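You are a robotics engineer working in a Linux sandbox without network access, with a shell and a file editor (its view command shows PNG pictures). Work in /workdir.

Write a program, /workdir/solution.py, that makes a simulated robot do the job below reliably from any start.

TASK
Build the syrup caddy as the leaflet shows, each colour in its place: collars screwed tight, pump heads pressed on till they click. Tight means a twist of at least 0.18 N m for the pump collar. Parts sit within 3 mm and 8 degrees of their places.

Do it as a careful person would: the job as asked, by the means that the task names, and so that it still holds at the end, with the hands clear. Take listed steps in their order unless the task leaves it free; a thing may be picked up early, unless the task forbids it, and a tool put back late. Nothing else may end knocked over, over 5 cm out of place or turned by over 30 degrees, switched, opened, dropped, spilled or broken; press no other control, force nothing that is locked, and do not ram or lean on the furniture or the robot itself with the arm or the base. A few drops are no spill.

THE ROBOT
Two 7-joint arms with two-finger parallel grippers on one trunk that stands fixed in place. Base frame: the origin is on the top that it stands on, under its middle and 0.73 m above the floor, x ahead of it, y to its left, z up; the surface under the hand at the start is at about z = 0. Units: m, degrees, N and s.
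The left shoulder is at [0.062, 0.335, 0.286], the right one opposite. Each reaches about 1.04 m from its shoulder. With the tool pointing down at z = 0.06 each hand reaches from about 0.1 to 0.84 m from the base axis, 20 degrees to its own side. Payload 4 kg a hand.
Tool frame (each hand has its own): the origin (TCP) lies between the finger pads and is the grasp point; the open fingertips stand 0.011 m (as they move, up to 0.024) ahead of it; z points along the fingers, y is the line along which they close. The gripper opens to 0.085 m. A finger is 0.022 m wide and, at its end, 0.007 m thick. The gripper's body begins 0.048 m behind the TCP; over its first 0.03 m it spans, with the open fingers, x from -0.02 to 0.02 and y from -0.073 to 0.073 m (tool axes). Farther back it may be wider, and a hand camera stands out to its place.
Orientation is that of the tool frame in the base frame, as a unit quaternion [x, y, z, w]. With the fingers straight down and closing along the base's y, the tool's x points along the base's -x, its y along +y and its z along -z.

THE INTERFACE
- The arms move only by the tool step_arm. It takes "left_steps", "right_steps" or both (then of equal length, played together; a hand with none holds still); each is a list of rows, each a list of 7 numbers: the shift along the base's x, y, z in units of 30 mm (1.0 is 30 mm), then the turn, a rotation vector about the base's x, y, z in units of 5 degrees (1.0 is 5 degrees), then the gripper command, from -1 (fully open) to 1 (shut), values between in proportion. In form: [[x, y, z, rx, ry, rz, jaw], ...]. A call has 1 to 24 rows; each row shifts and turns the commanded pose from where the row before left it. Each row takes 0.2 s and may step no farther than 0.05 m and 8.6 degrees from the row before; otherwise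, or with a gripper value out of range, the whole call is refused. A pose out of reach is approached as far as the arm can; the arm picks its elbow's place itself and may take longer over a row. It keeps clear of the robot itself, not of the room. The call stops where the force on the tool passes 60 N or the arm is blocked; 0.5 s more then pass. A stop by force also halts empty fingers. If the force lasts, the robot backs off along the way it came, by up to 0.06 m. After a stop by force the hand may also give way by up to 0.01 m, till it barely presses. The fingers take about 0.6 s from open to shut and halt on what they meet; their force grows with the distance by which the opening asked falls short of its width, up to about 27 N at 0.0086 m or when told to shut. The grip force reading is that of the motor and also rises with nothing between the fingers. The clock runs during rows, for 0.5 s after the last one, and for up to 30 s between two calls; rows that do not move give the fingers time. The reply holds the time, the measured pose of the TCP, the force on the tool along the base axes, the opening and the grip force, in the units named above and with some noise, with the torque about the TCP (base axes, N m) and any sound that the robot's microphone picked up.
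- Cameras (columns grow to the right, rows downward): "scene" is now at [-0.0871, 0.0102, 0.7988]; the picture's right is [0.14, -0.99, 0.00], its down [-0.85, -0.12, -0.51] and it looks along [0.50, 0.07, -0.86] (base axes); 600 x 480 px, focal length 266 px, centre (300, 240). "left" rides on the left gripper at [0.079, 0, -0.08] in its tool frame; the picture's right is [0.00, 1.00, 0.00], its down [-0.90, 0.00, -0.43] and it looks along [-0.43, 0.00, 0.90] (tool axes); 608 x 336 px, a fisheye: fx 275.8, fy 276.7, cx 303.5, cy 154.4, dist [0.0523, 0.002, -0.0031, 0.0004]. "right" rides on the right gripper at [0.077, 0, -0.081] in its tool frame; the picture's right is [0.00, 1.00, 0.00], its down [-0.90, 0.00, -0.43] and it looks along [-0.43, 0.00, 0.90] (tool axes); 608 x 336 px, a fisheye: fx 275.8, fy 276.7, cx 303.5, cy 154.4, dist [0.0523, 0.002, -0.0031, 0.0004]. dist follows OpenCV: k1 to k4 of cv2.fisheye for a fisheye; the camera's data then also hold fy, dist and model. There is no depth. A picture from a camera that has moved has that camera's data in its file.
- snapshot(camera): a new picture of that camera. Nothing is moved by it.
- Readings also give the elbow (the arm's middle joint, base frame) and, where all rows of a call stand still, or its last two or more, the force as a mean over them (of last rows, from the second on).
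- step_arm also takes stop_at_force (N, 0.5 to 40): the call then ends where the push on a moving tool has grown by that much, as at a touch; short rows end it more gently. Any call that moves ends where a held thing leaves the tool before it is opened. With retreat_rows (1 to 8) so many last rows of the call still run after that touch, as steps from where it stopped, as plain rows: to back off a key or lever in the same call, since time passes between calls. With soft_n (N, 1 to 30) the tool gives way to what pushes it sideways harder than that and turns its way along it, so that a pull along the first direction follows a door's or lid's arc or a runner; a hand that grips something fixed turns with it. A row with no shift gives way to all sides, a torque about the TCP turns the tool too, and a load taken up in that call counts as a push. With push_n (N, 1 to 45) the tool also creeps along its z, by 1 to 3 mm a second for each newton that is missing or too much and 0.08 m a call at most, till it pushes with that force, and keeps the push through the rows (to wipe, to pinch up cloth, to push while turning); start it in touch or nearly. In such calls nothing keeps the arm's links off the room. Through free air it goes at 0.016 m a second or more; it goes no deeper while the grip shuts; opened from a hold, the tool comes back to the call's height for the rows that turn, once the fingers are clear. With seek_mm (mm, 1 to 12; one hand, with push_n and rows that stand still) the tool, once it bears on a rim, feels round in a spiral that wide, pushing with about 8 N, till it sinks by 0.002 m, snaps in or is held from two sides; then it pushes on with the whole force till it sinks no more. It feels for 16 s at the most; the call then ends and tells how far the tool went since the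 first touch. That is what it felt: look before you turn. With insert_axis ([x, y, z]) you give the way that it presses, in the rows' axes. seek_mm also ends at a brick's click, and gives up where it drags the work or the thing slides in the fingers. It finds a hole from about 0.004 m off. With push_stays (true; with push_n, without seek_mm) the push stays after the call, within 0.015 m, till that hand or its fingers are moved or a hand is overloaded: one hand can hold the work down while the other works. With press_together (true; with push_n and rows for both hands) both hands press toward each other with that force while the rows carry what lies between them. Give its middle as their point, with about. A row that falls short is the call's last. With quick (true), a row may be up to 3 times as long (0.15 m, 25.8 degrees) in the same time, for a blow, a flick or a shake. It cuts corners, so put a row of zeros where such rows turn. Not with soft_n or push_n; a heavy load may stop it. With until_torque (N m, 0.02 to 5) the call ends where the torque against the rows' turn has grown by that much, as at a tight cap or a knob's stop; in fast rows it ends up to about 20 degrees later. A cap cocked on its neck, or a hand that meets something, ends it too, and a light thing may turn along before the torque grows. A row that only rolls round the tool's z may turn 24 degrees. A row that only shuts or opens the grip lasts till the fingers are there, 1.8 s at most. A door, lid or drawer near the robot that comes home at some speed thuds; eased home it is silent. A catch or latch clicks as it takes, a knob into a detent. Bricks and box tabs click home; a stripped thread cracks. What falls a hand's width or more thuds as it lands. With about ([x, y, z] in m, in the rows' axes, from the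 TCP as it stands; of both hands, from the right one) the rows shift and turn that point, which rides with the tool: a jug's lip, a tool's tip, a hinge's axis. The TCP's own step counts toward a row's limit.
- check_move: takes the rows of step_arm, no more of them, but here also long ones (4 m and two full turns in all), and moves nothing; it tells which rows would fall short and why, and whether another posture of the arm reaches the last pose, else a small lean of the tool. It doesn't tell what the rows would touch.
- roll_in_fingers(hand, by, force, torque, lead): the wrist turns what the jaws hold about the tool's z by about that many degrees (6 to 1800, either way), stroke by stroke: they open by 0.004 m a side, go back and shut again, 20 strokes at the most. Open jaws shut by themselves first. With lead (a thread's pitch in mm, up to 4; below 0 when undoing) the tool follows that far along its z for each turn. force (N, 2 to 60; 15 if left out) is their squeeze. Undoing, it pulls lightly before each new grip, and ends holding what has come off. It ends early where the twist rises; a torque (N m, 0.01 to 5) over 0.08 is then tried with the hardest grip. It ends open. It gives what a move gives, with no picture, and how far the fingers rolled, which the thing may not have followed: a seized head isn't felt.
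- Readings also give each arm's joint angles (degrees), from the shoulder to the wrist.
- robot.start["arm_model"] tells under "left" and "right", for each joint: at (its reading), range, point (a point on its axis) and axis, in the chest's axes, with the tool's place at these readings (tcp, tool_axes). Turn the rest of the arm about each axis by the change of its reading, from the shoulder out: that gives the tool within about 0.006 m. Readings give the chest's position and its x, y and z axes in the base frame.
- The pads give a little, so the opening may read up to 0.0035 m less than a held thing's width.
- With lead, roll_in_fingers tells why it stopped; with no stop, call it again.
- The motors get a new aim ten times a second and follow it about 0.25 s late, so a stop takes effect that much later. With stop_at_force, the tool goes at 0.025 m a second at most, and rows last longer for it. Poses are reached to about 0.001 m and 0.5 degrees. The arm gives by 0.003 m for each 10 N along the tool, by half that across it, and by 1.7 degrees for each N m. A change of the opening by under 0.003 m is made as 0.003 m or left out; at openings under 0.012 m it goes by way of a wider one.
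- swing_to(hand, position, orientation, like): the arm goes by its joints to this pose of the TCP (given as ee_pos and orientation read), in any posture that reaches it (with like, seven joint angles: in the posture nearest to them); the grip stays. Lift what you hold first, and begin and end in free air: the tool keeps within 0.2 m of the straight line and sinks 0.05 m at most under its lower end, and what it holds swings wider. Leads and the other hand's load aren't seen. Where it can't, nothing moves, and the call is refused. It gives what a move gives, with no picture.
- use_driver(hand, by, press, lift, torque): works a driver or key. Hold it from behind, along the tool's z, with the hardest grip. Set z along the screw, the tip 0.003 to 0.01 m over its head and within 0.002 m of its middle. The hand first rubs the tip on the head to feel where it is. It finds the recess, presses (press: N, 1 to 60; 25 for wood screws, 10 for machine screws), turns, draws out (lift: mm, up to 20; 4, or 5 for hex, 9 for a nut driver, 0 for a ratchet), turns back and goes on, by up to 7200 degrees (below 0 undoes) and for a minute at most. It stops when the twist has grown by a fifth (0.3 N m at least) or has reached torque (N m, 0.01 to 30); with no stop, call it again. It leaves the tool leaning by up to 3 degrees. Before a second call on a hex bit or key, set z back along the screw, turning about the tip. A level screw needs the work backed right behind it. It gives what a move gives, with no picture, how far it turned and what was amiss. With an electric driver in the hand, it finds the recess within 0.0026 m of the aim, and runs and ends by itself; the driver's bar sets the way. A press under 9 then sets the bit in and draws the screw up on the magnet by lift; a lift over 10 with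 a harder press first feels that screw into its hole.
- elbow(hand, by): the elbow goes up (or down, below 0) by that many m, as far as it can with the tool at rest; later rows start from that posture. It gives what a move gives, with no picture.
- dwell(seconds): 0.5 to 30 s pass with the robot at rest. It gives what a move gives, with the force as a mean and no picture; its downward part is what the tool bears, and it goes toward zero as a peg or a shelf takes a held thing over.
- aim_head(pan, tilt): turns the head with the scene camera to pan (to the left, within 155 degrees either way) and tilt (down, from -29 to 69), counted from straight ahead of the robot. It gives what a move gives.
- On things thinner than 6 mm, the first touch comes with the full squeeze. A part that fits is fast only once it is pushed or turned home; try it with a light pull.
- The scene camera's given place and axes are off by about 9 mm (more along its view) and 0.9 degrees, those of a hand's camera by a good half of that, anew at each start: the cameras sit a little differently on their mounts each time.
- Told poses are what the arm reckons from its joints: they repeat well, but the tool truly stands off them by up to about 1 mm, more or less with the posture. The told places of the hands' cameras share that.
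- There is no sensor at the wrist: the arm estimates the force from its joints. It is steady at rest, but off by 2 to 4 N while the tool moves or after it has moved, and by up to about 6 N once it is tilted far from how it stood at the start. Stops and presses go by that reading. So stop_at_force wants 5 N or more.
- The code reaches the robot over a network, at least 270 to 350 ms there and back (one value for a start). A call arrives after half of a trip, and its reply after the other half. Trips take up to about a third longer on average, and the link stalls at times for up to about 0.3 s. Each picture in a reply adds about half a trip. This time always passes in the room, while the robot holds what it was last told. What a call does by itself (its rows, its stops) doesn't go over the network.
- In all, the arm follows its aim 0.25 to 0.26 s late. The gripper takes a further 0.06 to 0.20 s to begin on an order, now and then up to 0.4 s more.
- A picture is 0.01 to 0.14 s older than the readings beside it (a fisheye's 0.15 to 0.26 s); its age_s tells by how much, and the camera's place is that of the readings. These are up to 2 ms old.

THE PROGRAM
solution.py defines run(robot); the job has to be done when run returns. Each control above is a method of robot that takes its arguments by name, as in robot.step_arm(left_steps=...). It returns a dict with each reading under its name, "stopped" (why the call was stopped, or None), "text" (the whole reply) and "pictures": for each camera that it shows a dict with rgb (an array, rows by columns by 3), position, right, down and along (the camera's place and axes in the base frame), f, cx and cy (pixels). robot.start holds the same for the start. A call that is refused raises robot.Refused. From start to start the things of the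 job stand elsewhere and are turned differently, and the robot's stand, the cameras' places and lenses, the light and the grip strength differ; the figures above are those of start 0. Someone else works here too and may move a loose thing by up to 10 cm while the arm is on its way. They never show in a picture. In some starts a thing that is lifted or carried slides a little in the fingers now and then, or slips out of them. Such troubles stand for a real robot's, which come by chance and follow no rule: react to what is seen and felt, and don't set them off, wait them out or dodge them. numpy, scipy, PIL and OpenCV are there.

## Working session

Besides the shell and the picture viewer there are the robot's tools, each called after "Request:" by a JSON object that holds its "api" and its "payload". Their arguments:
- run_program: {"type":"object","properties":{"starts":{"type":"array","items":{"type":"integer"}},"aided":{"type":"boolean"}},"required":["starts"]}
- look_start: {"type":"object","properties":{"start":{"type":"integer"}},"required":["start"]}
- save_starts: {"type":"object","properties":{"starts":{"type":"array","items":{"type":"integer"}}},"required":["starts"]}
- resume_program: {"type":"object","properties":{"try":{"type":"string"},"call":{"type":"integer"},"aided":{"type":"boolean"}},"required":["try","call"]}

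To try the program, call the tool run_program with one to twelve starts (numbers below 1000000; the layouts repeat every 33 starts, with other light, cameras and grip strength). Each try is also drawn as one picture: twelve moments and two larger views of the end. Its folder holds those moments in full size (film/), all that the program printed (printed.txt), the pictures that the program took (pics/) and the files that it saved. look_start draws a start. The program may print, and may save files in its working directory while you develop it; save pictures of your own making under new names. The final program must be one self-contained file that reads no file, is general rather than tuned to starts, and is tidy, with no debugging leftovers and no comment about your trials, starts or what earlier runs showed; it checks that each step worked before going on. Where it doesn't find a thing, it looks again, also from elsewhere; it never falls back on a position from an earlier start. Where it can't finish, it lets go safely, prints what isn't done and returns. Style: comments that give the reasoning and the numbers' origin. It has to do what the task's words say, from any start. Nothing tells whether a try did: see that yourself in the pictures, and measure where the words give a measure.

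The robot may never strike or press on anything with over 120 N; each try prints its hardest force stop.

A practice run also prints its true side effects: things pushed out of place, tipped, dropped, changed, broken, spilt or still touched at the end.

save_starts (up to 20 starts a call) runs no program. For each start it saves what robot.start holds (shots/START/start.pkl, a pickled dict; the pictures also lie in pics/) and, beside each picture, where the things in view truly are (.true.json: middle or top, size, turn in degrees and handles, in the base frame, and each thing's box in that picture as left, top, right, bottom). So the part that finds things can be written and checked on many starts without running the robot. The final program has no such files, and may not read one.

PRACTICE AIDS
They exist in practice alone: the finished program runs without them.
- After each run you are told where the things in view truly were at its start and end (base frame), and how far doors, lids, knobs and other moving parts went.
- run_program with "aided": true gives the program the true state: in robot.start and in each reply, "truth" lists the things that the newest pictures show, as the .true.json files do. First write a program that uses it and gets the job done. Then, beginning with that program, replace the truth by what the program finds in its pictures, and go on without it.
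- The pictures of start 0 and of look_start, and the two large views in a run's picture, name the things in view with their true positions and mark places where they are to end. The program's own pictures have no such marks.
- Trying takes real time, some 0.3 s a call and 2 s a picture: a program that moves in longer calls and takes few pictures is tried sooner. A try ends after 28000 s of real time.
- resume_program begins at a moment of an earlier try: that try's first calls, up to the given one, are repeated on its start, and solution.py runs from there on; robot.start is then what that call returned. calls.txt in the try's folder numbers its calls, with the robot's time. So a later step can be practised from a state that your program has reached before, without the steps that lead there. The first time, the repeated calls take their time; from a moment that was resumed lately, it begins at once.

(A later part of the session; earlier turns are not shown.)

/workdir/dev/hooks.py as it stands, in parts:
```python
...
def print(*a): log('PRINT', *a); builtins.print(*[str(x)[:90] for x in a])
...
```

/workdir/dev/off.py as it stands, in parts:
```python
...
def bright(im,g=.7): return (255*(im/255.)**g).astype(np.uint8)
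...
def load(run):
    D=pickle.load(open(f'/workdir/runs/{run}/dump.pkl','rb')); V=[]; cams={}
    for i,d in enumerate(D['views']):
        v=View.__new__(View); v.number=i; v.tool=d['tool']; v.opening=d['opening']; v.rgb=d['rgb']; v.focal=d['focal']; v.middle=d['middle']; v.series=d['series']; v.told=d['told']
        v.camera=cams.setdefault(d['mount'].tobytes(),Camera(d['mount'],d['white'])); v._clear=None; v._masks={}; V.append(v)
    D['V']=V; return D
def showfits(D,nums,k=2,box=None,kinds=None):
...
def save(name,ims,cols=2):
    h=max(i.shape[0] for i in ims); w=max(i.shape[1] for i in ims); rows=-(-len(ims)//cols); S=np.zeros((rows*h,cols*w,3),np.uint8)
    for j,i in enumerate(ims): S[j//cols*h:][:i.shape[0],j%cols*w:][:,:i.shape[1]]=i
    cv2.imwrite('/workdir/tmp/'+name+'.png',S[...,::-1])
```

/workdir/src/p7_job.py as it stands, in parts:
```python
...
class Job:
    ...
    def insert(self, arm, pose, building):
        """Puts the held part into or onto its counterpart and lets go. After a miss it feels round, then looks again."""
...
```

```bash
cd /workdir; W=180 dev/L 016_start22 1793 1945 ' sw |CK|> build_in|! (build_in|set_down)|look_at|> find' | head -70; echo; W=180 dev/L 016_start42 1250 1660 ' sw |CK|> build_in|! (build_in|set_down)|look_at|> find| st |search|fit ' | head -70
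```

```text
1793 601 sw l [350.3 309.8 660.2|t145.1 y0.0] F [-1.1, -3.6, -0.1] w 0.0601 
1793 search ginger plate v141 [359.8 -0.9 360.2|t56.1 y13.2] -> [364.4 3.1 357.8|t55.1 y10.4] share 0.65
1793 = measure_held (right) -> v141 [360.1 -0.8 360.4|t56.0 y12.6] ERR[ 0.6 -0.7  0.4] true t56 y13.0 inhand [-0.6 0.2 42.2|t180.0 y-178.8]
1793 = to_go_on (right) -> (stage [387.3 -335.9 9.3|t0.0 y89.4]) 
1793 > set_down (right [387.3 -335.9 9.3|t0.0 y89.4])
1793 > insert (right [387.3 -335.9 9.3|t0.0 y89.4] False)
1800 603 sw r [387.5 -335.6 242.8|t179.8 y-89.5] F [2.6, -0.4, -1.6] w 0.0039 
1802 604 st r {24, sf: 12} [387.2 -336.3 223.9|t179.9 y-89.7] F [1.2, -1.2, -2.1] w 0.0 stopped in row 4 (right hand): the held thing left the tool; the commanded pose is now the m
1802 ! insert (right [387.3 -335.9 9.3|t0.0 y89.4] False) the ginger plate slipped out of the fingers
1802 PRINT Trying again: the ginger plate slipped out of the fingers.
1804 605 sw r [357.8 -337.8 214.0|t166.1 y-93.4] F [-0.7, 0.1, -2.3] w 0.0 
1806 606 sw r [369.3 -437.4 225.2|t150.1 y-100.2] F [0.1, -2.3, -4.1] w 0.0 
1810 608 sw r [483.1 -370.5 225.6|t150.0 y-20.0] F [1.1, 0.3, -2.3] w 0.0 
1813 610 sw r [438.4 -247.0 225.4|t149.8 y59.9] F [1.9, -0.8, 0.8] w 0.0 
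1813 = recognise (ginger plate) -> 0.7343 [342.8 -350.0 12.1|t90.1 y93.9] ERR[-0.2 -1.8  1.1] true t90 y94.0
1813 = to_pick (ginger plate) -> (right G(3, 270, 90) pass G(1, 0, 0)) 
1816 612 st r {1} [438.4 -247.2 225.3|t149.9 y59.7] F [1.9, -0.8, 0.9] w 0.0608 
1819 613 sw r [360.4 -348.2 219.1|t179.7 y4.0] F [2.5, -0.7, 0.4] w 0.0608 
1826 615 st r {23, sf: 12} [360.4 -348.3 83.1|t179.8 y4.0] F [2.3, 0.4, -0.2] w 0.0608 
1826 fit ginger plate v146 [342.8 -350.0 12.1|t90.1 y93.9] -> [342.7 -350.0 12.2|t91.0 y94.5] share 0.78
1826 fit ginger plate v146 [342.6 -350.0 11.9|t90.1 y94.2] -> [342.6 -350.0 11.9|t90.2 y94.4] share 0.77
1826 = confirm (ginger plate v146) -> True [342.6 -350.0 11.9|t90.2 y94.4] ERR[-0.4 -1.6  0.8] true t90 y94.0
1830 617 st r {13, sf: 9} [361.3 -348.5 32.1|t179.6 y4.5] F [2.1, -1.1, -2.3] w 0.0608 
1832 618 st r {1} [361.2 -348.4 32.6|t179.6 y4.5] F [3.2, -1.3, -2.1] w 0.0456 
1835 619 st r {10} [360.6 -348.0 223.5|t179.7 y4.5] F [2.5, -0.1, -2.6] w 0.0109 stopped in row 10 (right hand): the held thing left the tool; the commanded pose is now the measure
1835 PRINT Trying again: the ginger plate slipped out of the fingers.
1839 620 sw r [281.1 -281.5 225.6|t149.7 y140.0] F [5.5, -3.4, -2.0] w 0.0 
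1846 622 sw r [308.5 -437.7 225.0|t150.1 y-120.2] F [1.2, -1.5, -3.6] w 0.0 
1850 624 sw r [411.8 -436.9 225.5|t150.0 y-59.8] F [1.4, -2.3, -1.0] w 0.0 
1850 = recognise (ginger plate) -> 0.7374 [429.6 -464.2 2.4|t90.0 y3.5] ERR[ 0.7 -1.2  0.4] true t90 y-177.0
1855 626 sw r [500.8 -360.7 225.1|t150.1 y60.1] F [3.0, 0.9, 1.6] w 0.0 
1859 628 sw r [360.6 -360.9 224.7|t150.1 y119.9] F [3.7, 0.1, -0.4] w 0.0 
1863 630 sw r [488.1 -461.7 225.8|t165.1 y19.9] F [2.2, 0.7, -2.6] w 0.0 
1863 = recognise (ginger plate) -> 0.813 [428.7 -464.2 3.4|t90.1 y3.1] ERR[-0.4 -1.2  1.4] true t90 y-177.0
1863 = to_pick (ginger plate) -> (right G(3, 90, 90) pass G(1, 0, 0)) 
1866 632 st r {1} [487.7 -461.3 225.3|t165.1 y20.0] F [2.4, 0.2, -2.2] w 0.0601 
1871 633 sw r [429.8 -481.8 218.6|t179.9 y92.8] F [2.5, -1.4, -0.9] w 0.0601 
1878 635 st r {24, sf: 12} [429.6 -481.8 79.6|t179.7 y93.3] F [2.0, -0.7, 0.3] w 0.0601 
1879 636 st r {1, sf: 12} [430.1 -481.8 73.8|t179.7 y93.3] F [4.3, -0.7, -2.1] w 0.0601 
1879 fit ginger plate v154 [428.7 -464.2 3.4|t90.1 y3.1] -> [429.0 -465.2 4.1|t92.9 y3.3] share 0.94
1879 fit ginger plate v154 [428.9 -464.6 3.3|t90.2 y3.2] -> [429.1 -465.4 3.3|t90.3 y3.3] share 0.81
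1879 = confirm (ginger plate v154) -> True [429.1 -465.4 3.3|t90.3 y3.3] ERR[ 0.1 -2.3  1.2] true t90 y-177.0
1881 638 st r {1} [429.6 -483.6 74.1|t179.9 y93.3] F [3.6, -0.6, -2.2] w 0.0601 
1885 639 st r {13, sf: 9} [430.0 -484.0 23.2|t179.5 y93.3] F [2.0, -0.4, -0.6] w 0.0601 
1887 640 st r {1} [431.1 -484.6 27.6|t179.7 y93.2] F [0.5, -0.2, 8.7] w 0.0 
1889 641 st r {1} [430.8 -484.6 27.3|t179.6 y93.2] F [0.5, -1.7, -3.1] w 0.0605 
1891 642 st r {4} [428.8 -482.6 69.4|t179.7 y93.2] F [2.8, -0.7, -2.1] w 0.0605 
1891 PRINT Trying again: the fingers didn't close on the ginger plate as they should.
1893 643 st r {4} [427.9 -483.2 220.1|t179.8 y93.2] F [2.5, -1.1, -1.2] w 0.0605 
1903 644 sw r [303.8 -529.4 220.5|t150.1 y-159.9] F [1.8, -0.8, -2.1] w 0.0605 
1906 646 sw r [439.8 -540.1 220.2|t165.0 y-80.1] F [1.2, -1.3, -2.0] w 0.0605 
1912 648 sw r [432.2 -481.7 218.5|t179.7 y-139.9] F [2.2, -0.7, -2.4] w 0.0605 
1912 = recognise (ginger plate) -> 0.8447 [448.5 -462.7 2.7|t90.0 y3.5] ERR[ 0.6 -0.7  0.8] true t90 y-176.0
1912 = to_pick (ginger plate) -> (right G(3, 270, 90) pass G(1, 0, 0)) 
1914 650 st r {1} [432.3 -481.8 218.5|t179.7 y-139.8] F [2.3, -0.8, -2.5] w 0.0605 
1918 651 sw r [449.7 -480.6 218.9|t179.9 y-86.7] F [0.5, -1.8, -1.6] w 0.0605 
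1925 653 st r {24, sf: 12} [449.9 -480.2 79.4|t179.8 y-86.2] F [1.9, -2.1, -2.2] w 0.0605 
1926 654 st r {1, sf: 12} [450.0 -480.2 74.2|t179.7 y-86.2] F [-0.6, 0.2, -1.3] w 0.0605 
1926 fit ginger plate v159 [448.5 -462.7 2.7|t90.0 y3.5] -> [447.6 -462.5 3.2|t90.9 y4.1] share 0.78
1926 fit ginger plate v159 [448.0 -462.7 3.0|t90.0 y3.6] -> [447.5 -462.5 3.1|t90.1 y4.3] share 0.80
1926 = confirm (ginger plate v159) -> True [447.5 -462.5 3.1|t90.1 y4.3] ERR[-0.2 -0.4  1. ] true t90 y-176.0
1928 656 st r {1} [448.4 -480.6 72.8|t179.8 y-85.5] F [0.4, -1.7, -1.6] w 0.0605 
1932 657 st r {13, sf: 9} [448.5 -480.9 23.6|t179.8 y-86.2] F [2.7, 0.3, -0.3] w 0.0605 
1933 658 st r {1, sf: 9} [448.6 -480.9 24.0|t179.8 y-85.7] F [2.5, -0.2, 0.1] w 0.0605 
1935 659 st r {1} [449.7 -481.2 27.8|t179.8 y-85.7] F [0.3, -0.1, 8.2] w 0.0 
1937 660 st r {1} [449.8 -481.3 27.7|t179.7 y-85.7] F [1.5, -0.7, -1.0] w 0.0601 
1939 661 st r {4} [448.0 -478.7 69.0|t179.7 y-85.7] F [2.3, -1.7, -0.5] w 0.0601 
1939 PRINT Trying again: the fingers didn't close on the ginger plate as they should.
1940 662 st r {4} [447.4 -479.9 219.5|t179.8 y-85.3] F [3.1, -2.1, -2.2] w 0.0601 

1250 406 st r {2, 'push_n': 8, 'seek_mm': 4, 'insert_axis': [0, 0, -1]} [324.9 117.0 56.6|t153.9 y177.7] F [0.5, 2.6, 1.5] w 0.0461 stopped in row 2 (right hand): it sank and bears
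1250 = feel_in (8 4) -> right joints allow a turn about the tool's z of: [190.0, -120.0] | the right tool went since the first touch: [-0.0047, 0.0014, -0.012] | stopped in row 2 (
1252 407 st r {3} [329.8 115.6 69.3|t154.5 y177.7] F [0.0, 1.1, 0.3] w 0.0461 
1253 408 st r {3, sf: 12} [329.1 115.7 81.7|t154.8 y177.9] F [0.2, 0.7, 0.6] w 0.0461 
1253 = measure_held (right) -> v107 [334.0 115.3 41.6|t0.4 y-92.0] ERR[-2.1 -0.6  3.6] true t1 y88.0 inhand [12.6 -0.1 38.3|t154.9 y-90.2]
1253 = measure_seat (lime plate v107) -> [334.6 116.3 12.5|t0.4 y-92.3] caddy [371.1 26.8 -0.1|t0.4 y-92.3] ERR[ 1.  -1.2 -0.6] true t0 y-92.0
1255 410 st r {3, sf: 12} [329.7 116.7 68.6|t154.5 y177.8] F [0.5, 0.7, 3.1] w 0.0461 
1256 411 st r {1, sf: 12} [329.8 116.9 68.5|t154.5 y177.6] F [0.2, 0.0, 5.3] w 0.0461 
1257 412 st r {1, sf: 12} [329.6 116.8 68.5|t154.0 y177.2] F [2.7, 0.4, 6.5] w 0.0461 
1259 413 st r {8, sf: 8} [328.8 116.7 68.4|t153.9 y177.2] F [1.3, 1.0, 0.8] w 0.0461 stopped in row 3 (right hand): the force on the tool changed by as much as was asked; the comma
1259 = lower (right [334.6 116.3 12.5|t0.4 y-92.3] 0.009 8) -> None high 15.9
1265 414 st r {2, 'push_n': 8, 'seek_mm': 6, 'insert_axis': [0, 0, -1]} [324.9 116.7 56.2|t153.8 y177.7] F [-0.4, 1.2, 2.3] w 0.0461 stopped in row 2 (right hand): it sank and bear
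1265 = feel_in (8 6) -> right joints allow a turn about the tool's z of: [190.0, -120.0] | the right tool went since the first touch: [-0.0042, 0.0001, -0.0121] | stopped in row 2 
1266 415 st r {3} [329.2 117.2 69.5|t154.2 y177.5] F [0.2, -0.7, 0.4] w 0.0461 
1266 ! insert (right [334.7 116.8 12.6|t0.4 y-92.1] True) the lime plate doesn't go in
1266 PRINT Trying again: the lime plate doesn't go in.
1266 > get_rid (right)
1268 416 st r {5} [329.2 116.4 241.8|t154.3 y177.5] F [0.5, 0.6, -0.3] w 0.0461 
1268 = measure_held (right) -> v108 [335.2 115.8 202.1|t1.1 y-92.7] ERR[-1.1 -1.2  3.1] true t0 y88.0 inhand [11.7 -0.3 38.5|t155.4 y-89.8]
1268 = to_go_on (right) -> (stage [334.6 116.3 12.5|t0.4 y-92.3]) 
1268 > set_down (right [334.6 116.3 12.5|t0.4 y-92.3])
1268 > insert (right [334.6 116.3 12.5|t0.4 y-92.3] False)
1277 418 st r {24, sf: 12} [328.8 117.0 100.1|t154.8 y178.0] F [-0.3, 0.4, 0.6] w 0.0461 
1278 419 st r {3, sf: 12} [329.3 117.3 82.8|t154.8 y177.9] F [0.0, 1.5, 0.0] w 0.0461 
1278 = measure_held (right) -> v109 [334.6 117.0 42.9|t0.2 y-92.0] ERR[-2.4 -0.   3.9] true t0 y88.0 inhand [12.1 -0.3 38.4|t154.9 y-90.0]
1280 421 st r {3, sf: 12} [329.7 116.3 68.5|t154.7 y178.0] F [1.0, 1.5, 2.1] w 0.0461 
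1281 422 st r {1, sf: 12} [328.8 116.7 68.4|t154.3 y177.5] F [0.5, 0.7, 3.9] w 0.0461 
1282 423 st r {1, sf: 12} [328.8 116.8 68.4|t154.5 y177.5] F [-0.5, 0.2, 6.3] w 0.0461 
1284 424 st r {8, sf: 8} [327.9 116.8 67.8|t154.6 y177.9] F [-1.7, 0.8, 0.9] w 0.0461 stopped in row 3 (right hand): the force on the tool changed by as much as was asked; the comm
1284 = lower (right [334.6 116.3 12.5|t0.4 y-92.3] 0.009 8) -> None high 15.4
1290 425 st r {2, 'push_n': 8, 'seek_mm': 4, 'insert_axis': [0, 0, -1]} [324.2 116.9 56.1|t153.2 y177.5] F [1.0, 1.4, 1.2] w 0.0461 stopped in row 2 (right hand): it sank and bears
1290 = feel_in (8 4) -> right joints allow a turn about the tool's z of: [190.0, -120.0] | the right tool went since the first touch: [-0.0048, -0.0004, -0.0121] | stopped in row 2
1291 426 st r {3} [329.1 117.4 69.9|t154.6 y177.8] F [-0.2, 0.6, -1.0] w 0.0461 
1293 427 st r {2, sf: 12} [328.6 116.5 81.4|t154.6 y177.8] F [0.4, 0.3, 0.1] w 0.0461 
1293 = measure_held (right) -> v110 [334.0 115.6 41.4|t0.4 y-92.3] ERR[-2.1 -0.3  3.4] true t1 y88.0 inhand [12.3 -0.6 38.4|t154.9 y-90.0]
1295 429 st r {3, sf: 12} [329.2 117.5 68.6|t154.3 y177.7] F [-0.8, 0.5, 3.4] w 0.0461 
1296 430 st r {1, sf: 12} [329.2 117.6 68.5|t154.3 y177.7] F [-0.9, -0.2, 5.1] w 0.0461 
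1297 431 st r {1, sf: 12} [329.2 117.6 68.5|t154.3 y177.7] F [-1.5, 0.7, 6.8] w 0.0461 
1298 432 st r {8, sf: 8} [329.2 117.6 68.6|t154.3 y177.6] F [-1.2, -0.3, 1.0] w 0.0461 stopped in row 3 (right hand): the force on the tool changed by as much as was asked; the com
1298 = lower (right [334.6 116.3 12.5|t0.4 y-92.3] 0.009 8) -> None high 16.1
1304 433 st r {2, 'push_n': 8, 'seek_mm': 6, 'insert_axis': [0, 0, -1]} [324.8 117.0 56.5|t154.2 y177.8] F [0.5, 0.7, 1.1] w 0.0461 stopped in row 2 (right hand): it sank and bears
1304 = feel_in (8 6) -> right joints allow a turn about the tool's z of: [200.0, -120.0] | the right tool went since the first touch: [-0.0044, -0.0005, -0.0121] | stopped in row 2
1306 434 st r {3} [329.1 117.4 68.9|t154.3 y177.8] F [-0.6, 0.1, 0.8] w 0.0461 
1306 ! insert (right [334.6 116.3 12.5|t0.4 y-92.3] False) the lime plate doesn't go in
1308 435 st r {5} [328.8 117.1 242.4|t154.3 y177.7] F [0.4, 0.7, 0.3] w 0.0461 
1311 436 sw r [230.0 80.2 236.5|t165.1 y179.9] F [-0.2, 0.5, -0.7] w 0.0461 
1318 437 st r {24, sf: 12} [229.6 80.3 92.8|t165.1 y179.9] F [0.2, 1.2, -1.0] w 0.0461 
1319 438 st r {2, sf: 12} [229.9 79.8 80.5|t165.1 y179.7] F [-0.3, 1.1, -0.5] w 0.0461 
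1324 439 st r {20, sf: 7} [230.2 79.8 38.3|t164.9 y180.0] F [0.5, 0.1, -1.1] w 0.0461 stopped in row 20 (right hand): the force on the tool changed by as much as was asked; the com
1325 440 st r {1} [230.3 79.8 38.4|t164.9 y180.0] F [0.6, 0.0, -1.0] w 0.06 
1327 441 st r {4} [242.5 79.6 87.3|t164.9 y180.0] F [0.1, -0.3, -1.5] w 0.06 
1328 442 st r {4} [243.1 79.8 220.9|t164.9 y179.9] F [-0.7, 0.1, -2.0] w 0.06 
1336 443 sw r [349.9 -310.1 660.0|t145.2 y0.2] F [0.3, 0.5, 0.8] w 0.06 
1339 444 sw l [418.1 44.0 225.9|t165.3 y19.8] F [-0.2, 3.2, 1.4] w 0.0 
1345 446 sw l [362.2 -22.8 225.8|t165.0 y-100.2] F [-1.5, 2.2, -0.2] w 0.0 
1348 448 sw l [258.2 -14.0 225.7|t150.1 y-160.0] F [-0.3, 0.7, -0.4] w 0.0 
1348 = recognise (metal caddy) -> 0.5515 [369.4 27.0 1.4|t0.3 y-92.3] ERR[-0.5 -0.9  0.9] true t0 y-92.0
1355 450 sw l [272.7 79.0 227.5|t165.1 y0.1] F [-0.7, 1.3, 0.5] w 0.0 
1359 452 sw l [241.3 203.2 226.3|t149.9 y79.9] F [-1.1, 1.8, 1.2] w 0.0 
1366 454 sw l [102.4 122.6 226.3|t150.1 y160.0] F [-1.4, 1.8, 2.3] w 0.0 
1366 = recognise (lime plate) -> 0.8185 [201.2 79.8 2.2|t90.0 y90.4] ERR[-1.8 -1.1  0.2] true t90 y90.0
1366 ! to_pick (lime plate) no way was found to get the lime plate to its place
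1366 PRINT Trying again: no way was found to get the lime plate to its place.
1369 456 sw l [156.0 116.4 244.0|t156.7 y179.4] F [-1.8, 0.5, 0.8] w 0.0 
1371 457 sw l [156.9 79.9 226.9|t164.9 y179.9] F [-1.8, 0.9, 2.4] w 0.0 
1374 459 sw l [222.8 26.8 269.8|t159.8 y-130.6] F [-3.1, 0.1, 1.6] w 0.0 
1376 460 sw l [194.0 -58.8 226.4|t150.0 y-100.0] F [0.0, 1.7, 2.5] w 0.0 
1382 462 sw l [243.7 219.4 226.7|t150.0 y80.0] F [-2.3, 1.1, -2.4] w 0.0 
1382 = recognise (lime plate) -> 0.812 [201.5 79.8 2.6|t90.0 y90.3] ERR[-1.5 -1.1  0.6] true t90 y90.0
1382 = to_pick (mango plate) -> (right G(0, 25, 90) build [329.5 28.6 14.5|t0.3 y-92.3]) 
```

```bash
cd /workdir; for f in runs/01[2-6]_start*/log.txt; do grep -E -B1 "^ *[0-9.]+ +[0-9]+ ! [a-z_]+ .*slipped out" $f | grep -E "step_arm|swing_to" | sed -E "s/ F \[.*\] w / w /; s/q \[[^]]*\]//; s/\(.* hand\)//; s/; the commanded.*//; s/^ *([0-9]+)\.[0-9] +[0-9]+ +/\1 /" | while read l; do t=${l%% *}; echo "$(echo $f | cut -d/ -f2) $(grep -E "^ *$t\.[0-9] .*PRINT" $f | sed -E 's/.*again: the //; s/ slipped.*//') $l" | cut -c1-170; done; done
```

```text
014_start0 white pump 281 109 step_arm l {'left_steps': 9} [426.6 -143.3 274.8|t179.7 y-69.2] w 0.0  stopped in row 8 : the held thing left the tool
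015_start30 white pump 290 109 step_arm l {'left_steps': 9} [258.2 -248.4 259.5|t179.7 y-176.6] w 0.0  stopped in row 7 : the held thing left the tool
015_start30 black collar 478 188 swing_to r {} [332.8 135.8 229.9|t179.7 y97.5] w 0.0  stopped : the held thing left the tool
015_start43 ginger bottle 374 120 swing_to r {} [264.1 101.3 240.2|t150.5 y-15.3] w 0.0  stopped : the held thing left the tool
015_start46 mango plate 1559 508 step_arm r {'right_steps': 24, 'stop_at_force': 12} [328.0 -43.2 189.4|t156.2 y-179.2] w 0.0011  stopped in row 9 : the held thing left t
016_start22 mango head 1149 359 step_arm l {'left_steps': 10} [180.8 -172.1 111.4|t179.8 y11.3] w 0.0  stopped in row 5 : the held thing left the tool
016_start22 ginger plate 1802 604 step_arm r {'right_steps': 24, 'stop_at_force': 12} [387.2 -336.3 223.9|t179.9 y-89.7] w 0.0  stopped in row 4 : the held thing left the
016_start22 ginger plate 1835 619 step_arm r {'right_steps': 10} [360.6 -348.0 223.5|t179.7 y4.5] w 0.0109  stopped in row 10 : the held thing left the tool
016_start32 mango head 1052 330 swing_to l {} [242.6 -157.6 231.3|t179.5 y-119.3] w 0.0  stopped : the held thing left the tool
016_start42 lime plate 1591 546 step_arm r {'right_steps': 3, 'stop_at_force': 12} [328.0 116.7 98.8|t155.0 y178.0] w 0.0  stopped in row 1 : the held thing left the tool
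```

```bash
cd /workdir; grep -n PRINT runs/016_start27/log.txt runs/016_start20/log.txt | cut -c1-200;  W=190 dev/L 016_start27 $(grep PRINT runs/016_start27/log.txt | head -1 | awk '{print $1-45, $1+130}') ' sw |CK|> build_in|! (build_in|set_down)' | head -90
```

```text
runs/016_start27/log.txt:237: 394.2    81 PRINT Trying again: the right hand was stopped: stopped in row 2 (right hand): the force on the tool changed by as much as was asked; the commanded pose now l
runs/016_start27/log.txt:260: 412.8    82 PRINT Trying again: the white pump doesn't seem to sit right.
runs/016_start27/log.txt:320: 563.4   103 PRINT Trying again: the caddy isn't where it was.
runs/016_start27/log.txt:340: 595.7   109 PRINT Trying again: the lime bottle isn't in its socket.
runs/016_start27/log.txt:904:1601.1   155 PRINT The caddy is built.
runs/016_start20/log.txt:644:1210.3    92 PRINT Trying again: the caddy isn't where it was.
runs/016_start20/log.txt:720:1339.4    96 PRINT The caddy is built.
351 138 st l {24, sf: 8} [367.0 -79.8 192.6|t179.4 y-11.1] F [0.0, -1.0, 0.1] w 0.0117 
356 139 st l {18, sf: 8} [367.2 -79.8 151.3|t179.7 y-10.7] F [0.9, 0.5, 0.5] w 0.0117 stopped in row 18 (left hand): the force on the tool changed by as much as was asked; the commanded pose
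356 = lower (left [366.8 -78.8 22.7|t0.2 y34.0] 0.096 8) -> None high 0.7
358 140 st l {1} [367.2 -79.8 151.2|t179.7 y-10.7] F [0.9, 0.2, 0.2] w 0.0252 
359 141 st l {4} [366.9 -79.2 201.9|t179.9 y-10.6] F [0.3, -0.4, -3.0] w 0.0252 
359 fit metal caddy v42 [390.5 7.7 -0.1|t0.2 y-115.7] -> [390.6 7.7 0.0|t0.2 y-115.8] share 0.59
359 fit ginger bottle v42 [366.7 -78.5 12.7|t0.2 y-115.8] -> [366.3 -79.2 12.7|t0.3 y-115.7] share 0.47
359 = measure_seat (white pump v42) -> [365.8 -79.5 22.7|t0.2 y-115.8] caddy [390.6 7.7 -0.1|t0.2 y-115.8] ERR[-0.5  0.6 -0.6] true t0 y-116.0
359 fit white pump v42 [366.7 -78.8 22.7|t0.2 y34.0] -> [365.2 -81.3 22.9|t0.4 y33.9] share 0.59
359 = check (white pump v42) -> None [365.2 -81.3 22.9|t0.4 y33.9] ERR[-1.8 -0.9 -0.1] true t0 y-57.0
359 = to_pick (white pump) -> (right G(0, 0, 0) build [443.2 79.9 23.2|t0.2 y-85.8]) 
363 143 st r {1} [350.2 -309.7 660.0|t145.1 y-0.1] F [0.0, -0.9, 0.1] w 0.0261 
366 144 sw l [349.7 310.3 660.7|t145.0 y-0.0] F [2.9, -2.5, -2.2] w 0.0252 
370 145 sw r [357.0 -205.7 210.9|t179.6 y76.2] F [0.7, 0.9, -1.5] w 0.0261 
372 147 st r {4, sf: 12} [356.8 -205.8 187.5|t179.7 y76.2] F [1.3, -1.0, 1.0] w 0.0261 
372 fit white pump v44 [356.0 -205.8 9.5|t0.2 y1.1] -> [356.0 -206.5 9.5|t0.2 y1.0] share 0.75
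372 = confirm (white pump v44) -> True [356.0 -206.5 9.5|t0.2 y1.3] ERR[ 1.3 -1.3  0.5] true t0 y-90.0
374 149 st r {1} [356.9 -206.1 187.9|t179.5 y76.8] F [0.0, 0.3, -0.1] w 0.0261 
375 150 st r {1} [357.0 -205.9 187.8|t179.6 y76.2] F [1.0, -0.1, -0.5] w 0.0261 
378 151 st r {13, sf: 9} [356.1 -205.9 138.4|t179.8 y76.2] F [0.7, -0.1, 0.3] w 0.0261 
379 152 st r {1, sf: 9} [357.2 -206.2 138.9|t179.6 y76.2] F [1.2, 1.3, -0.5] w 0.0261 
380 153 st r {1, sf: 9} [356.9 -206.5 137.5|t179.5 y76.2] F [0.9, 0.5, -0.1] w 0.0261 
382 154 st r {1} [356.1 -206.0 137.8|t179.6 y76.8] F [-1.2, 2.2, 0.7] w 0.0117 
384 155 st r {9} [355.9 -206.6 316.3|t179.9 y76.8] F [1.4, -0.7, -0.4] w 0.0117 
384 search white pump v45 [355.7 -206.9 188.0|t0.1 y1.8] -> [349.5 -217.0 184.4|t10.6 y-11.3] share 0.52
384 = measure_held (right) -> v45 [349.5 -217.0 184.4|t10.6 y-11.3] ERR[ 1.9 -0.1 15.2] true t2 y-89.0 inhand [-11.4 -3.7 131.9|t169.5 y88.0]
384 = to_go_on (right) -> (build [443.2 79.9 23.2|t0.2 y-10.8]) 
384 > insert (right [443.2 79.9 23.2|t0.2 y-10.8] True)
388 157 sw r [436.7 69.5 319.4|t169.1 y77.3] F [1.4, -0.3, 0.1] w 0.0117 
391 158 st r {9, sf: 12} [436.7 68.8 266.1|t169.3 y77.3] F [1.3, -1.3, 0.2] w 0.0117 
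391 search white pump v46 [443.1 79.7 134.3|t0.2 y-10.7] -> [444.5 79.2 133.8|t4.4 y-15.1] share 0.52
391 = measure_held (right) -> v46 [442.9 79.7 134.2|t0.3 y-10.6] ERR[-0.4 -2.6 14.2] true t11 y-88.0 inhand [-11.5 -3.9 131.9|t169.7 y87.9]
391 fit metal caddy v46 [390.6 7.7 -0.1|t0.2 y-115.8] -> [391.8 5.4 -0.1|t0.2 y-116.0] share 0.64
391 fit lime bottle v46 [444.6 77.5 13.2|t0.2 y-116.0] -> [444.6 77.9 13.2|t0.2 y-115.9] share 0.51
391 = measure_seat (white pump v46) -> [444.1 77.7 23.2|t0.2 y-116.0] caddy [391.8 5.4 -0.1|t0.2 y-116.0] ERR[ 0.7 -1.6 -0.6] true t0 y-116.0
394 160 st r {2, sf: 12} [438.2 68.7 264.1|t169.5 y77.1] F [2.4, 0.1, -0.3] w 0.0117 stopped in row 2 (right hand): the force on the tool changed by as much as was asked; the commanded pose 
394 ! lower (right [444.1 77.7 23.2|t0.2 y-10.8] 0.096 8) the right hand was stopped: stopped in row 2 (right hand): the force on the tool changed by as much as was asked; the commanded pose
394 ! insert (right [443.2 79.9 23.2|t0.2 y-10.8] True) the right hand was stopped: stopped in row 2 (right hand): the force on the tool changed by as much as was asked; the commanded pose n
394 PRINT Trying again: the right hand was stopped: stopped in row 2 (right hand): the force on the tool changed by as much as was asked; the commanded pose now lies on the row's line, as fa
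394 = to_go_on (right) -> (build [444.6 77.5 23.2|t0.2 y-11.0]) 
394 > insert (right [444.6 77.5 23.2|t0.2 y-11.0] True)
394 search white pump v47 [444.0 79.2 132.1|t0.1 y-10.7] -> [448.2 96.1 130.9|t10.0 y-28.5] share 0.57
394 = measure_held (right) -> v47 [443.5 79.0 132.1|t0.3 y-10.8] ERR[ 0.7 -3.7 14.1] true t11 y-88.0 inhand [-11.9 -4.4 131.9|t169.3 y88.0]
394 fit metal caddy v47 [391.8 5.4 -0.1|t0.2 y-116.0] -> [391.8 5.3 -0.1|t0.2 y-115.9] share 0.65
394 fit lime bottle v47 [444.6 77.5 13.2|t0.2 y-115.9] -> [444.7 77.6 13.2|t0.2 y-115.9] share 0.49
394 = measure_seat (white pump v47) -> [444.3 77.4 23.2|t0.2 y-115.9] caddy [391.8 5.3 -0.1|t0.2 y-115.9] ERR[ 0.7 -1.7 -0.6] true t0 y-116.0
396 162 st r {2, sf: 12} [437.4 66.5 257.1|t169.1 y76.8] F [-0.5, 0.7, -0.9] w 0.0117 
402 163 st r {24, sf: 8} [436.5 66.9 198.6|t169.0 y77.4] F [0.5, 0.4, 2.9] w 0.0117 
406 164 st r {18, sf: 8} [437.6 66.2 165.4|t169.4 y77.2] F [1.2, -0.4, 1.0] w 0.0117 stopped in row 16 (right hand): the force on the tool changed by as much as was asked; the commanded pose
407 165 st r {6, sf: 8} [437.7 66.3 164.2|t168.7 y77.3] F [0.9, 0.6, 0.2] w 0.0117 stopped in row 4 (right hand): the force on the tool changed by as much as was asked; the commanded pose no
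410 166 st r {5, sf: 8} [437.6 66.5 159.4|t169.2 y77.4] F [1.5, 0.4, 0.4] w 0.0117 stopped in row 5 (right hand): the force on the tool changed by as much as was asked; the commanded pose no
410 = lower (right [444.3 77.4 23.2|t0.2 y-11.0] 0.096 8) -> None high 4.2
411 167 st r {1} [437.6 66.5 159.2|t169.2 y77.4] F [1.5, 0.3, 0.5] w 0.0255 
412 168 st r {4} [431.6 58.1 208.5|t169.1 y77.3] F [0.5, -0.2, -0.6] w 0.0255 
412 fit metal caddy v48 [391.8 5.3 -0.1|t0.2 y-115.9] -> [392.3 4.9 -0.1|t0.2 y-115.9] share 0.57
412 fit lime bottle v48 [445.1 77.0 13.2|t0.2 y-115.9] -> [445.4 76.8 13.3|t0.2 y-115.8] share 0.62
412 = measure_seat (white pump v48) -> [445.0 76.8 23.2|t0.2 y-115.9] caddy [392.3 4.9 -0.1|t0.2 y-115.9] ERR[ 1.2 -2.1 -0.6] true t0 y-116.0
412 fit white pump v48 [444.9 77.0 23.2|t0.2 y-11.0] -> [444.9 77.0 23.2|t0.2 y-11.0] share 0.00
412 ! check (white pump v48) the white pump doesn't seem to sit right
412 PRINT Trying again: the white pump doesn't seem to sit right.
412 > find (white pump)
412 > look_at ([0.4446 0.0769 0.04  ])
416 170 sw r [349.9 -309.9 660.1|t145.1 y0.2] F [-0.1, 0.3, -0.3] w 0.0255 
420 171 sw l [429.1 -11.9 211.9|t150.0 y-100.1] F [1.5, -1.9, 0.2] w 0.0252 
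424 173 sw l [354.3 77.3 212.0|t150.1 y180.0] F [3.8, -2.7, -1.1] w 0.0252 
429 175 sw l [469.1 31.7 233.4|t167.6 y-72.5] F [-0.9, -1.6, -2.2] w 0.0252 
433 176 sw l [528.9 107.7 212.6|t149.9 y20.3] F [1.2, 0.6, 0.2] w 0.0252 
433 = recognise (white pump) -> 0.4506 [537.7 -273.2 4.4|t86.0 y122.9] ERR[ 133.2 -124.9  -68.7] true t0 y-91.0
433 > look_at ([ 0.5752 -0.3309  0.0093])
440 178 sw l [349.3 310.5 660.0|t144.8 y-0.1] F [1.9, -2.3, -1.1] w 0.0252 
444 179 sw r [554.1 -449.2 212.1|t149.9 y-100.1] F [0.9, -0.2, -0.5] w 0.0255 
448 181 sw r [462.8 -372.0 212.0|t149.9 y-159.9] F [1.7, 0.1, -0.1] w 0.0255 
457 183 sw r [596.2 -212.8 212.1|t149.9 y80.0] F [1.2, 1.6, -0.5] w 0.0255 
457 = recognise (white pump) -> 0.4763 [474.4 107.0 16.9|t84.0 y-78.1] ERR[ 0.3 -0.9  3.1] true t86 y0.0
457 > survey (left)
465 185 sw r [349.9 -310.2 659.9|t145.0 y-0.1] F [0.8, -0.2, 0.4] w 0.0255 
473 186 sw l [419.9 60.2 240.1|t158.0 y170.1] F [2.2, -1.2, 0.0] w 0.0252 
476 188 sw l [399.7 100.1 270.0|t179.8 y179.8] F [0.3, -1.4, -1.9] w 0.0252 
478 190 sw l [329.7 30.0 230.1|t168.1 y165.0] F [0.9, 0.0, -1.5] w 0.0252 
482 192 sw l [420.0 290.6 300.0|t179.9 y-170.1] F [0.5, -1.6, -1.5] w 0.0252 
487 194 sw l [449.7 0.2 259.6|t169.8 y-125.0] F [1.0, 0.5, 0.2] w 0.0252 
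490 196 sw l [330.1 220.4 290.0|t179.9 y-85.1] F [2.0, -2.6, 0.4] w 0.0252 
495 198 sw l [360.1 300.6 290.1|t179.8 y-10.0] F [-0.1, -1.4, -1.5] w 0.0252 
499 200 sw l [300.0 79.3 269.5|t179.6 y9.8] F [0.6, -0.8, 0.7] w 0.0252 
505 202 sw l [420.1 199.9 269.7|t175.3 y115.3] F [-0.9, -2.2, 0.8] w 0.0252 
505 = recognise (white pump) -> 0.5479 [473.9 109.0 17.2|t84.1 y-78.3] ERR[0.1 1.2 3.2] true t86 y0.0
505 > look_at ([0.4601 0.1762 0.0242])
513 204 sw l [540.5 243.3 212.0|t150.1 y40.4] F [-1.0, 1.5, -0.4] w 0.0252 
516 206 sw l [541.0 235.5 238.4|t155.7 y-3.1] F [0.4, 1.3, -1.1] w 0.0252 
519 207 sw l [512.5 84.9 211.8|t150.1 y-60.0] F [-0.9, 0.5, 0.3] w 0.0252 
```

```bash
cd /workdir; cat dev/H; cat > tmp/v1.py <<'EOF'
import sys; sys.path.insert(0,'/workdir/dev')
from off import *
D=load('016_start27')
ims=[]
for n in (45,46):
    v=D['V'][n]; print([ (x['name'],x['centre'],x['tilt']) for x in D['truths'][n] if 'syrup pump' in x['name'] and x['centre'][2]>.1])
    ims.append(cv2.resize(bright(v.rgb),None,fx=2,fy=2,interpolation=cv2.INTER_CUBIC)[100:672,350:870])
ims+= [i[100:672,350:870] for i in showfits(D,[45],kinds=['pump'])]
save('a',ims,3)
EOF
OMP_NUM_THREADS=1 python3 tmp/v1.py
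```

```text
cd /workdir/dev; export OMP_NUM_THREADS=1
python3 held2.py ../tmp/h1.pkl $(cd ../runs; ls -d 013_start2 013_start14 013_start16 014_start0 014_start1 014_start4) &
python3 held2.py ../tmp/h2.pkl $(cd ../runs; for n in 5 6 8 11 12 24 30; do echo 014_start$n; done); wait
python3 - $1 <<'F'
import pickle,numpy as np,sys
R=pickle.load(open('../tmp/h1.pkl','rb'))+pickle.load(open('../tmp/h2.pkl','rb'))
for k in ('bottle','pump','collar','head','plate'):
    r=[x for x in R if x[3]==k]
    print(k,len(r),'switched',sum(x[8] for x in r),'share %.2f %.2f'%(np.median([x[5] for x in r]),np.median([x[6] for x in r])),*['| %s e%.1f/%.1f t%.1f/%.1f'%(w,*np.percentile([np.linalg.norm(x[7][i][0]) for x in r],(50,95)),*np.percentile([abs(x[7][i][1]-x[7][i][2]) for x in r],(50,95))) for i,w in enumerate(('before','tight','free','chosen'))])
if len(sys.argv)>1:
  for x in sorted(R,key=lambda x:x[3]):
    e=x[7][3]
    if x[8] or np.linalg.norm(e[0])>5 or abs(e[1]-e[2])>4.5: print(x[0],'v%d%s'%(x[1],'+'*x[2]),x[3],x[4][0],'SW'*x[8],' | '.join('%.2f e%.1f t%.0f/%d'%(s,np.linalg.norm(e[0]),e[1],e[2]) for s,e in zip(x[5:7],x[7][1:3])))
F
[('syrup pump', [0.354, -0.206, 0.237], 2)]
[('syrup pump', [0.443, 0.082, 0.189], 11)]
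```

View /workdir/tmp/a.png

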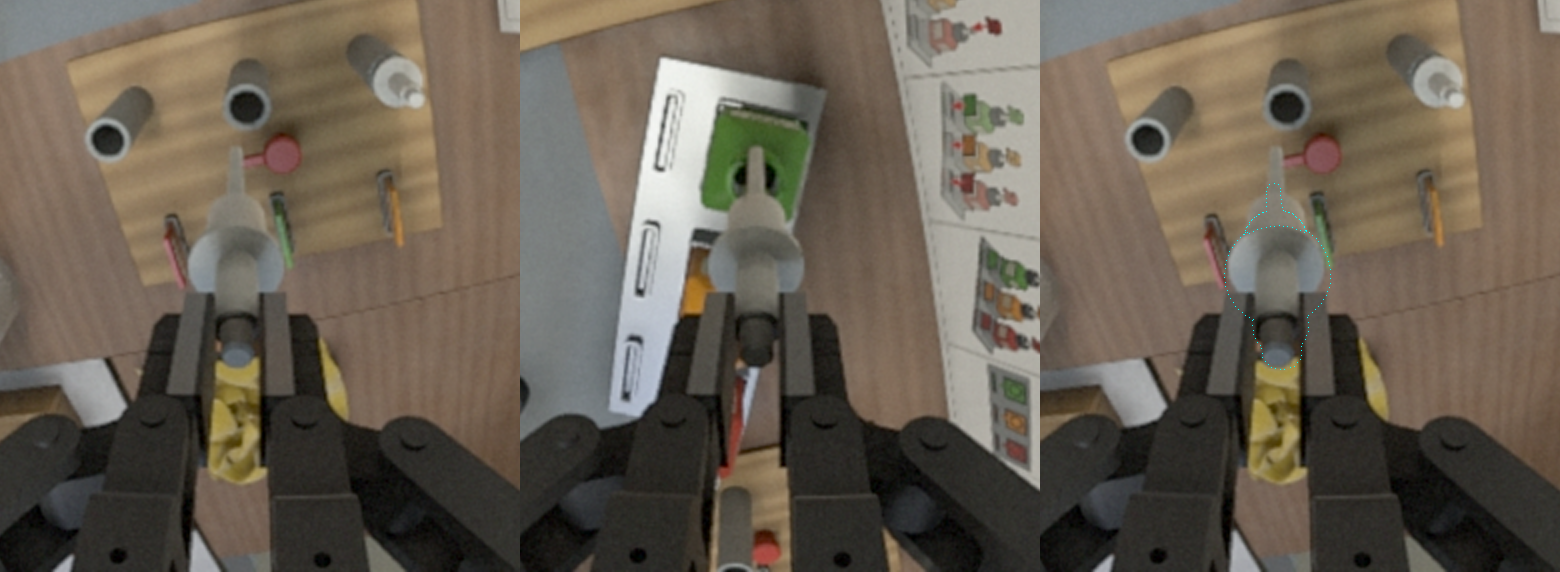

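```bash
cd /workdir; cat dev/held2.py; grep -n "_fits.append" dev/hooks.py | cut -c1-50; ls runs | tr '\n' ' ' | sed 's/_start/:/g' | cut -c1-1500
```

```text
"""dump both fits of each logged in-hand picture, starting from the first grasp: held2.py out run..."""
from held import *
rec=[]
of,os_=M.fit,M.search
def fit2(*a,**k):
    r=of(*a,**k)
    if sys._getframe(1).f_code.co_name=='measure_held': rec.append(r)
    return r
def s2(*a,**k):
    r=os_(*a,**k); rec.append(r); return r
M.fit,M.search=fit2,s2
rows=[]
for run in sys.argv[2:]:
    prev=None
    for D,n,v,kind,col,g,cont in cases(run):
        a=A(); a.v=v; a.tool=v.tool; a.grasp=prev if cont and prev is not None else g; a.held=Thing(kind,col,a.tool@inverse(a.grasp)); p0=a.held.pose
        rec.clear(); Job.measure_held(None,a); prev=a.grasp
        b=max(rec[1:] or rec,key=lambda r:r[1])
        try: es=[err(Thing(kind,col,p),D['truths'][n]) for p in (p0,rec[0][0],b[0],a.held.pose)]
        except Exception: continue
        rows.append((run[:3]+run[9:],n,cont,kind,col,rec[0][1],b[1],[(e[0]@v.tool[:3,:3],e[2],e[3]) for e in es],a.held.pose is b[0]))
pickle.dump(rows,open(sys.argv[1],'wb'))
55:def _note(w, thing, v, pose, r, a): log('    ' 
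003:1 004:0 005:0 006:0 007:0 008:1 008:20 008:29 008:4 009:0 009:11 009:12 009:13 009:15 009:2 009:24 009:27 009:30 009:5 009:6 009:8 010:0 011:0 011:2 011:20 011:3 012:2 013:0 013:14 013:16 013:2 013:20 013:3 014:0 014:1 014:11 014:12 014:24 014:30 014:4 014:5 014:6 014:8 015:0 015:30 015:36 015:40 015:42 015:43 015:46 015:47 015:48 015:50 015:51 015:52 016:20 016:21 016:22 016:23 016:25 016:26 016:27 016:28 016:29 016:31 016:32 016:42 
```

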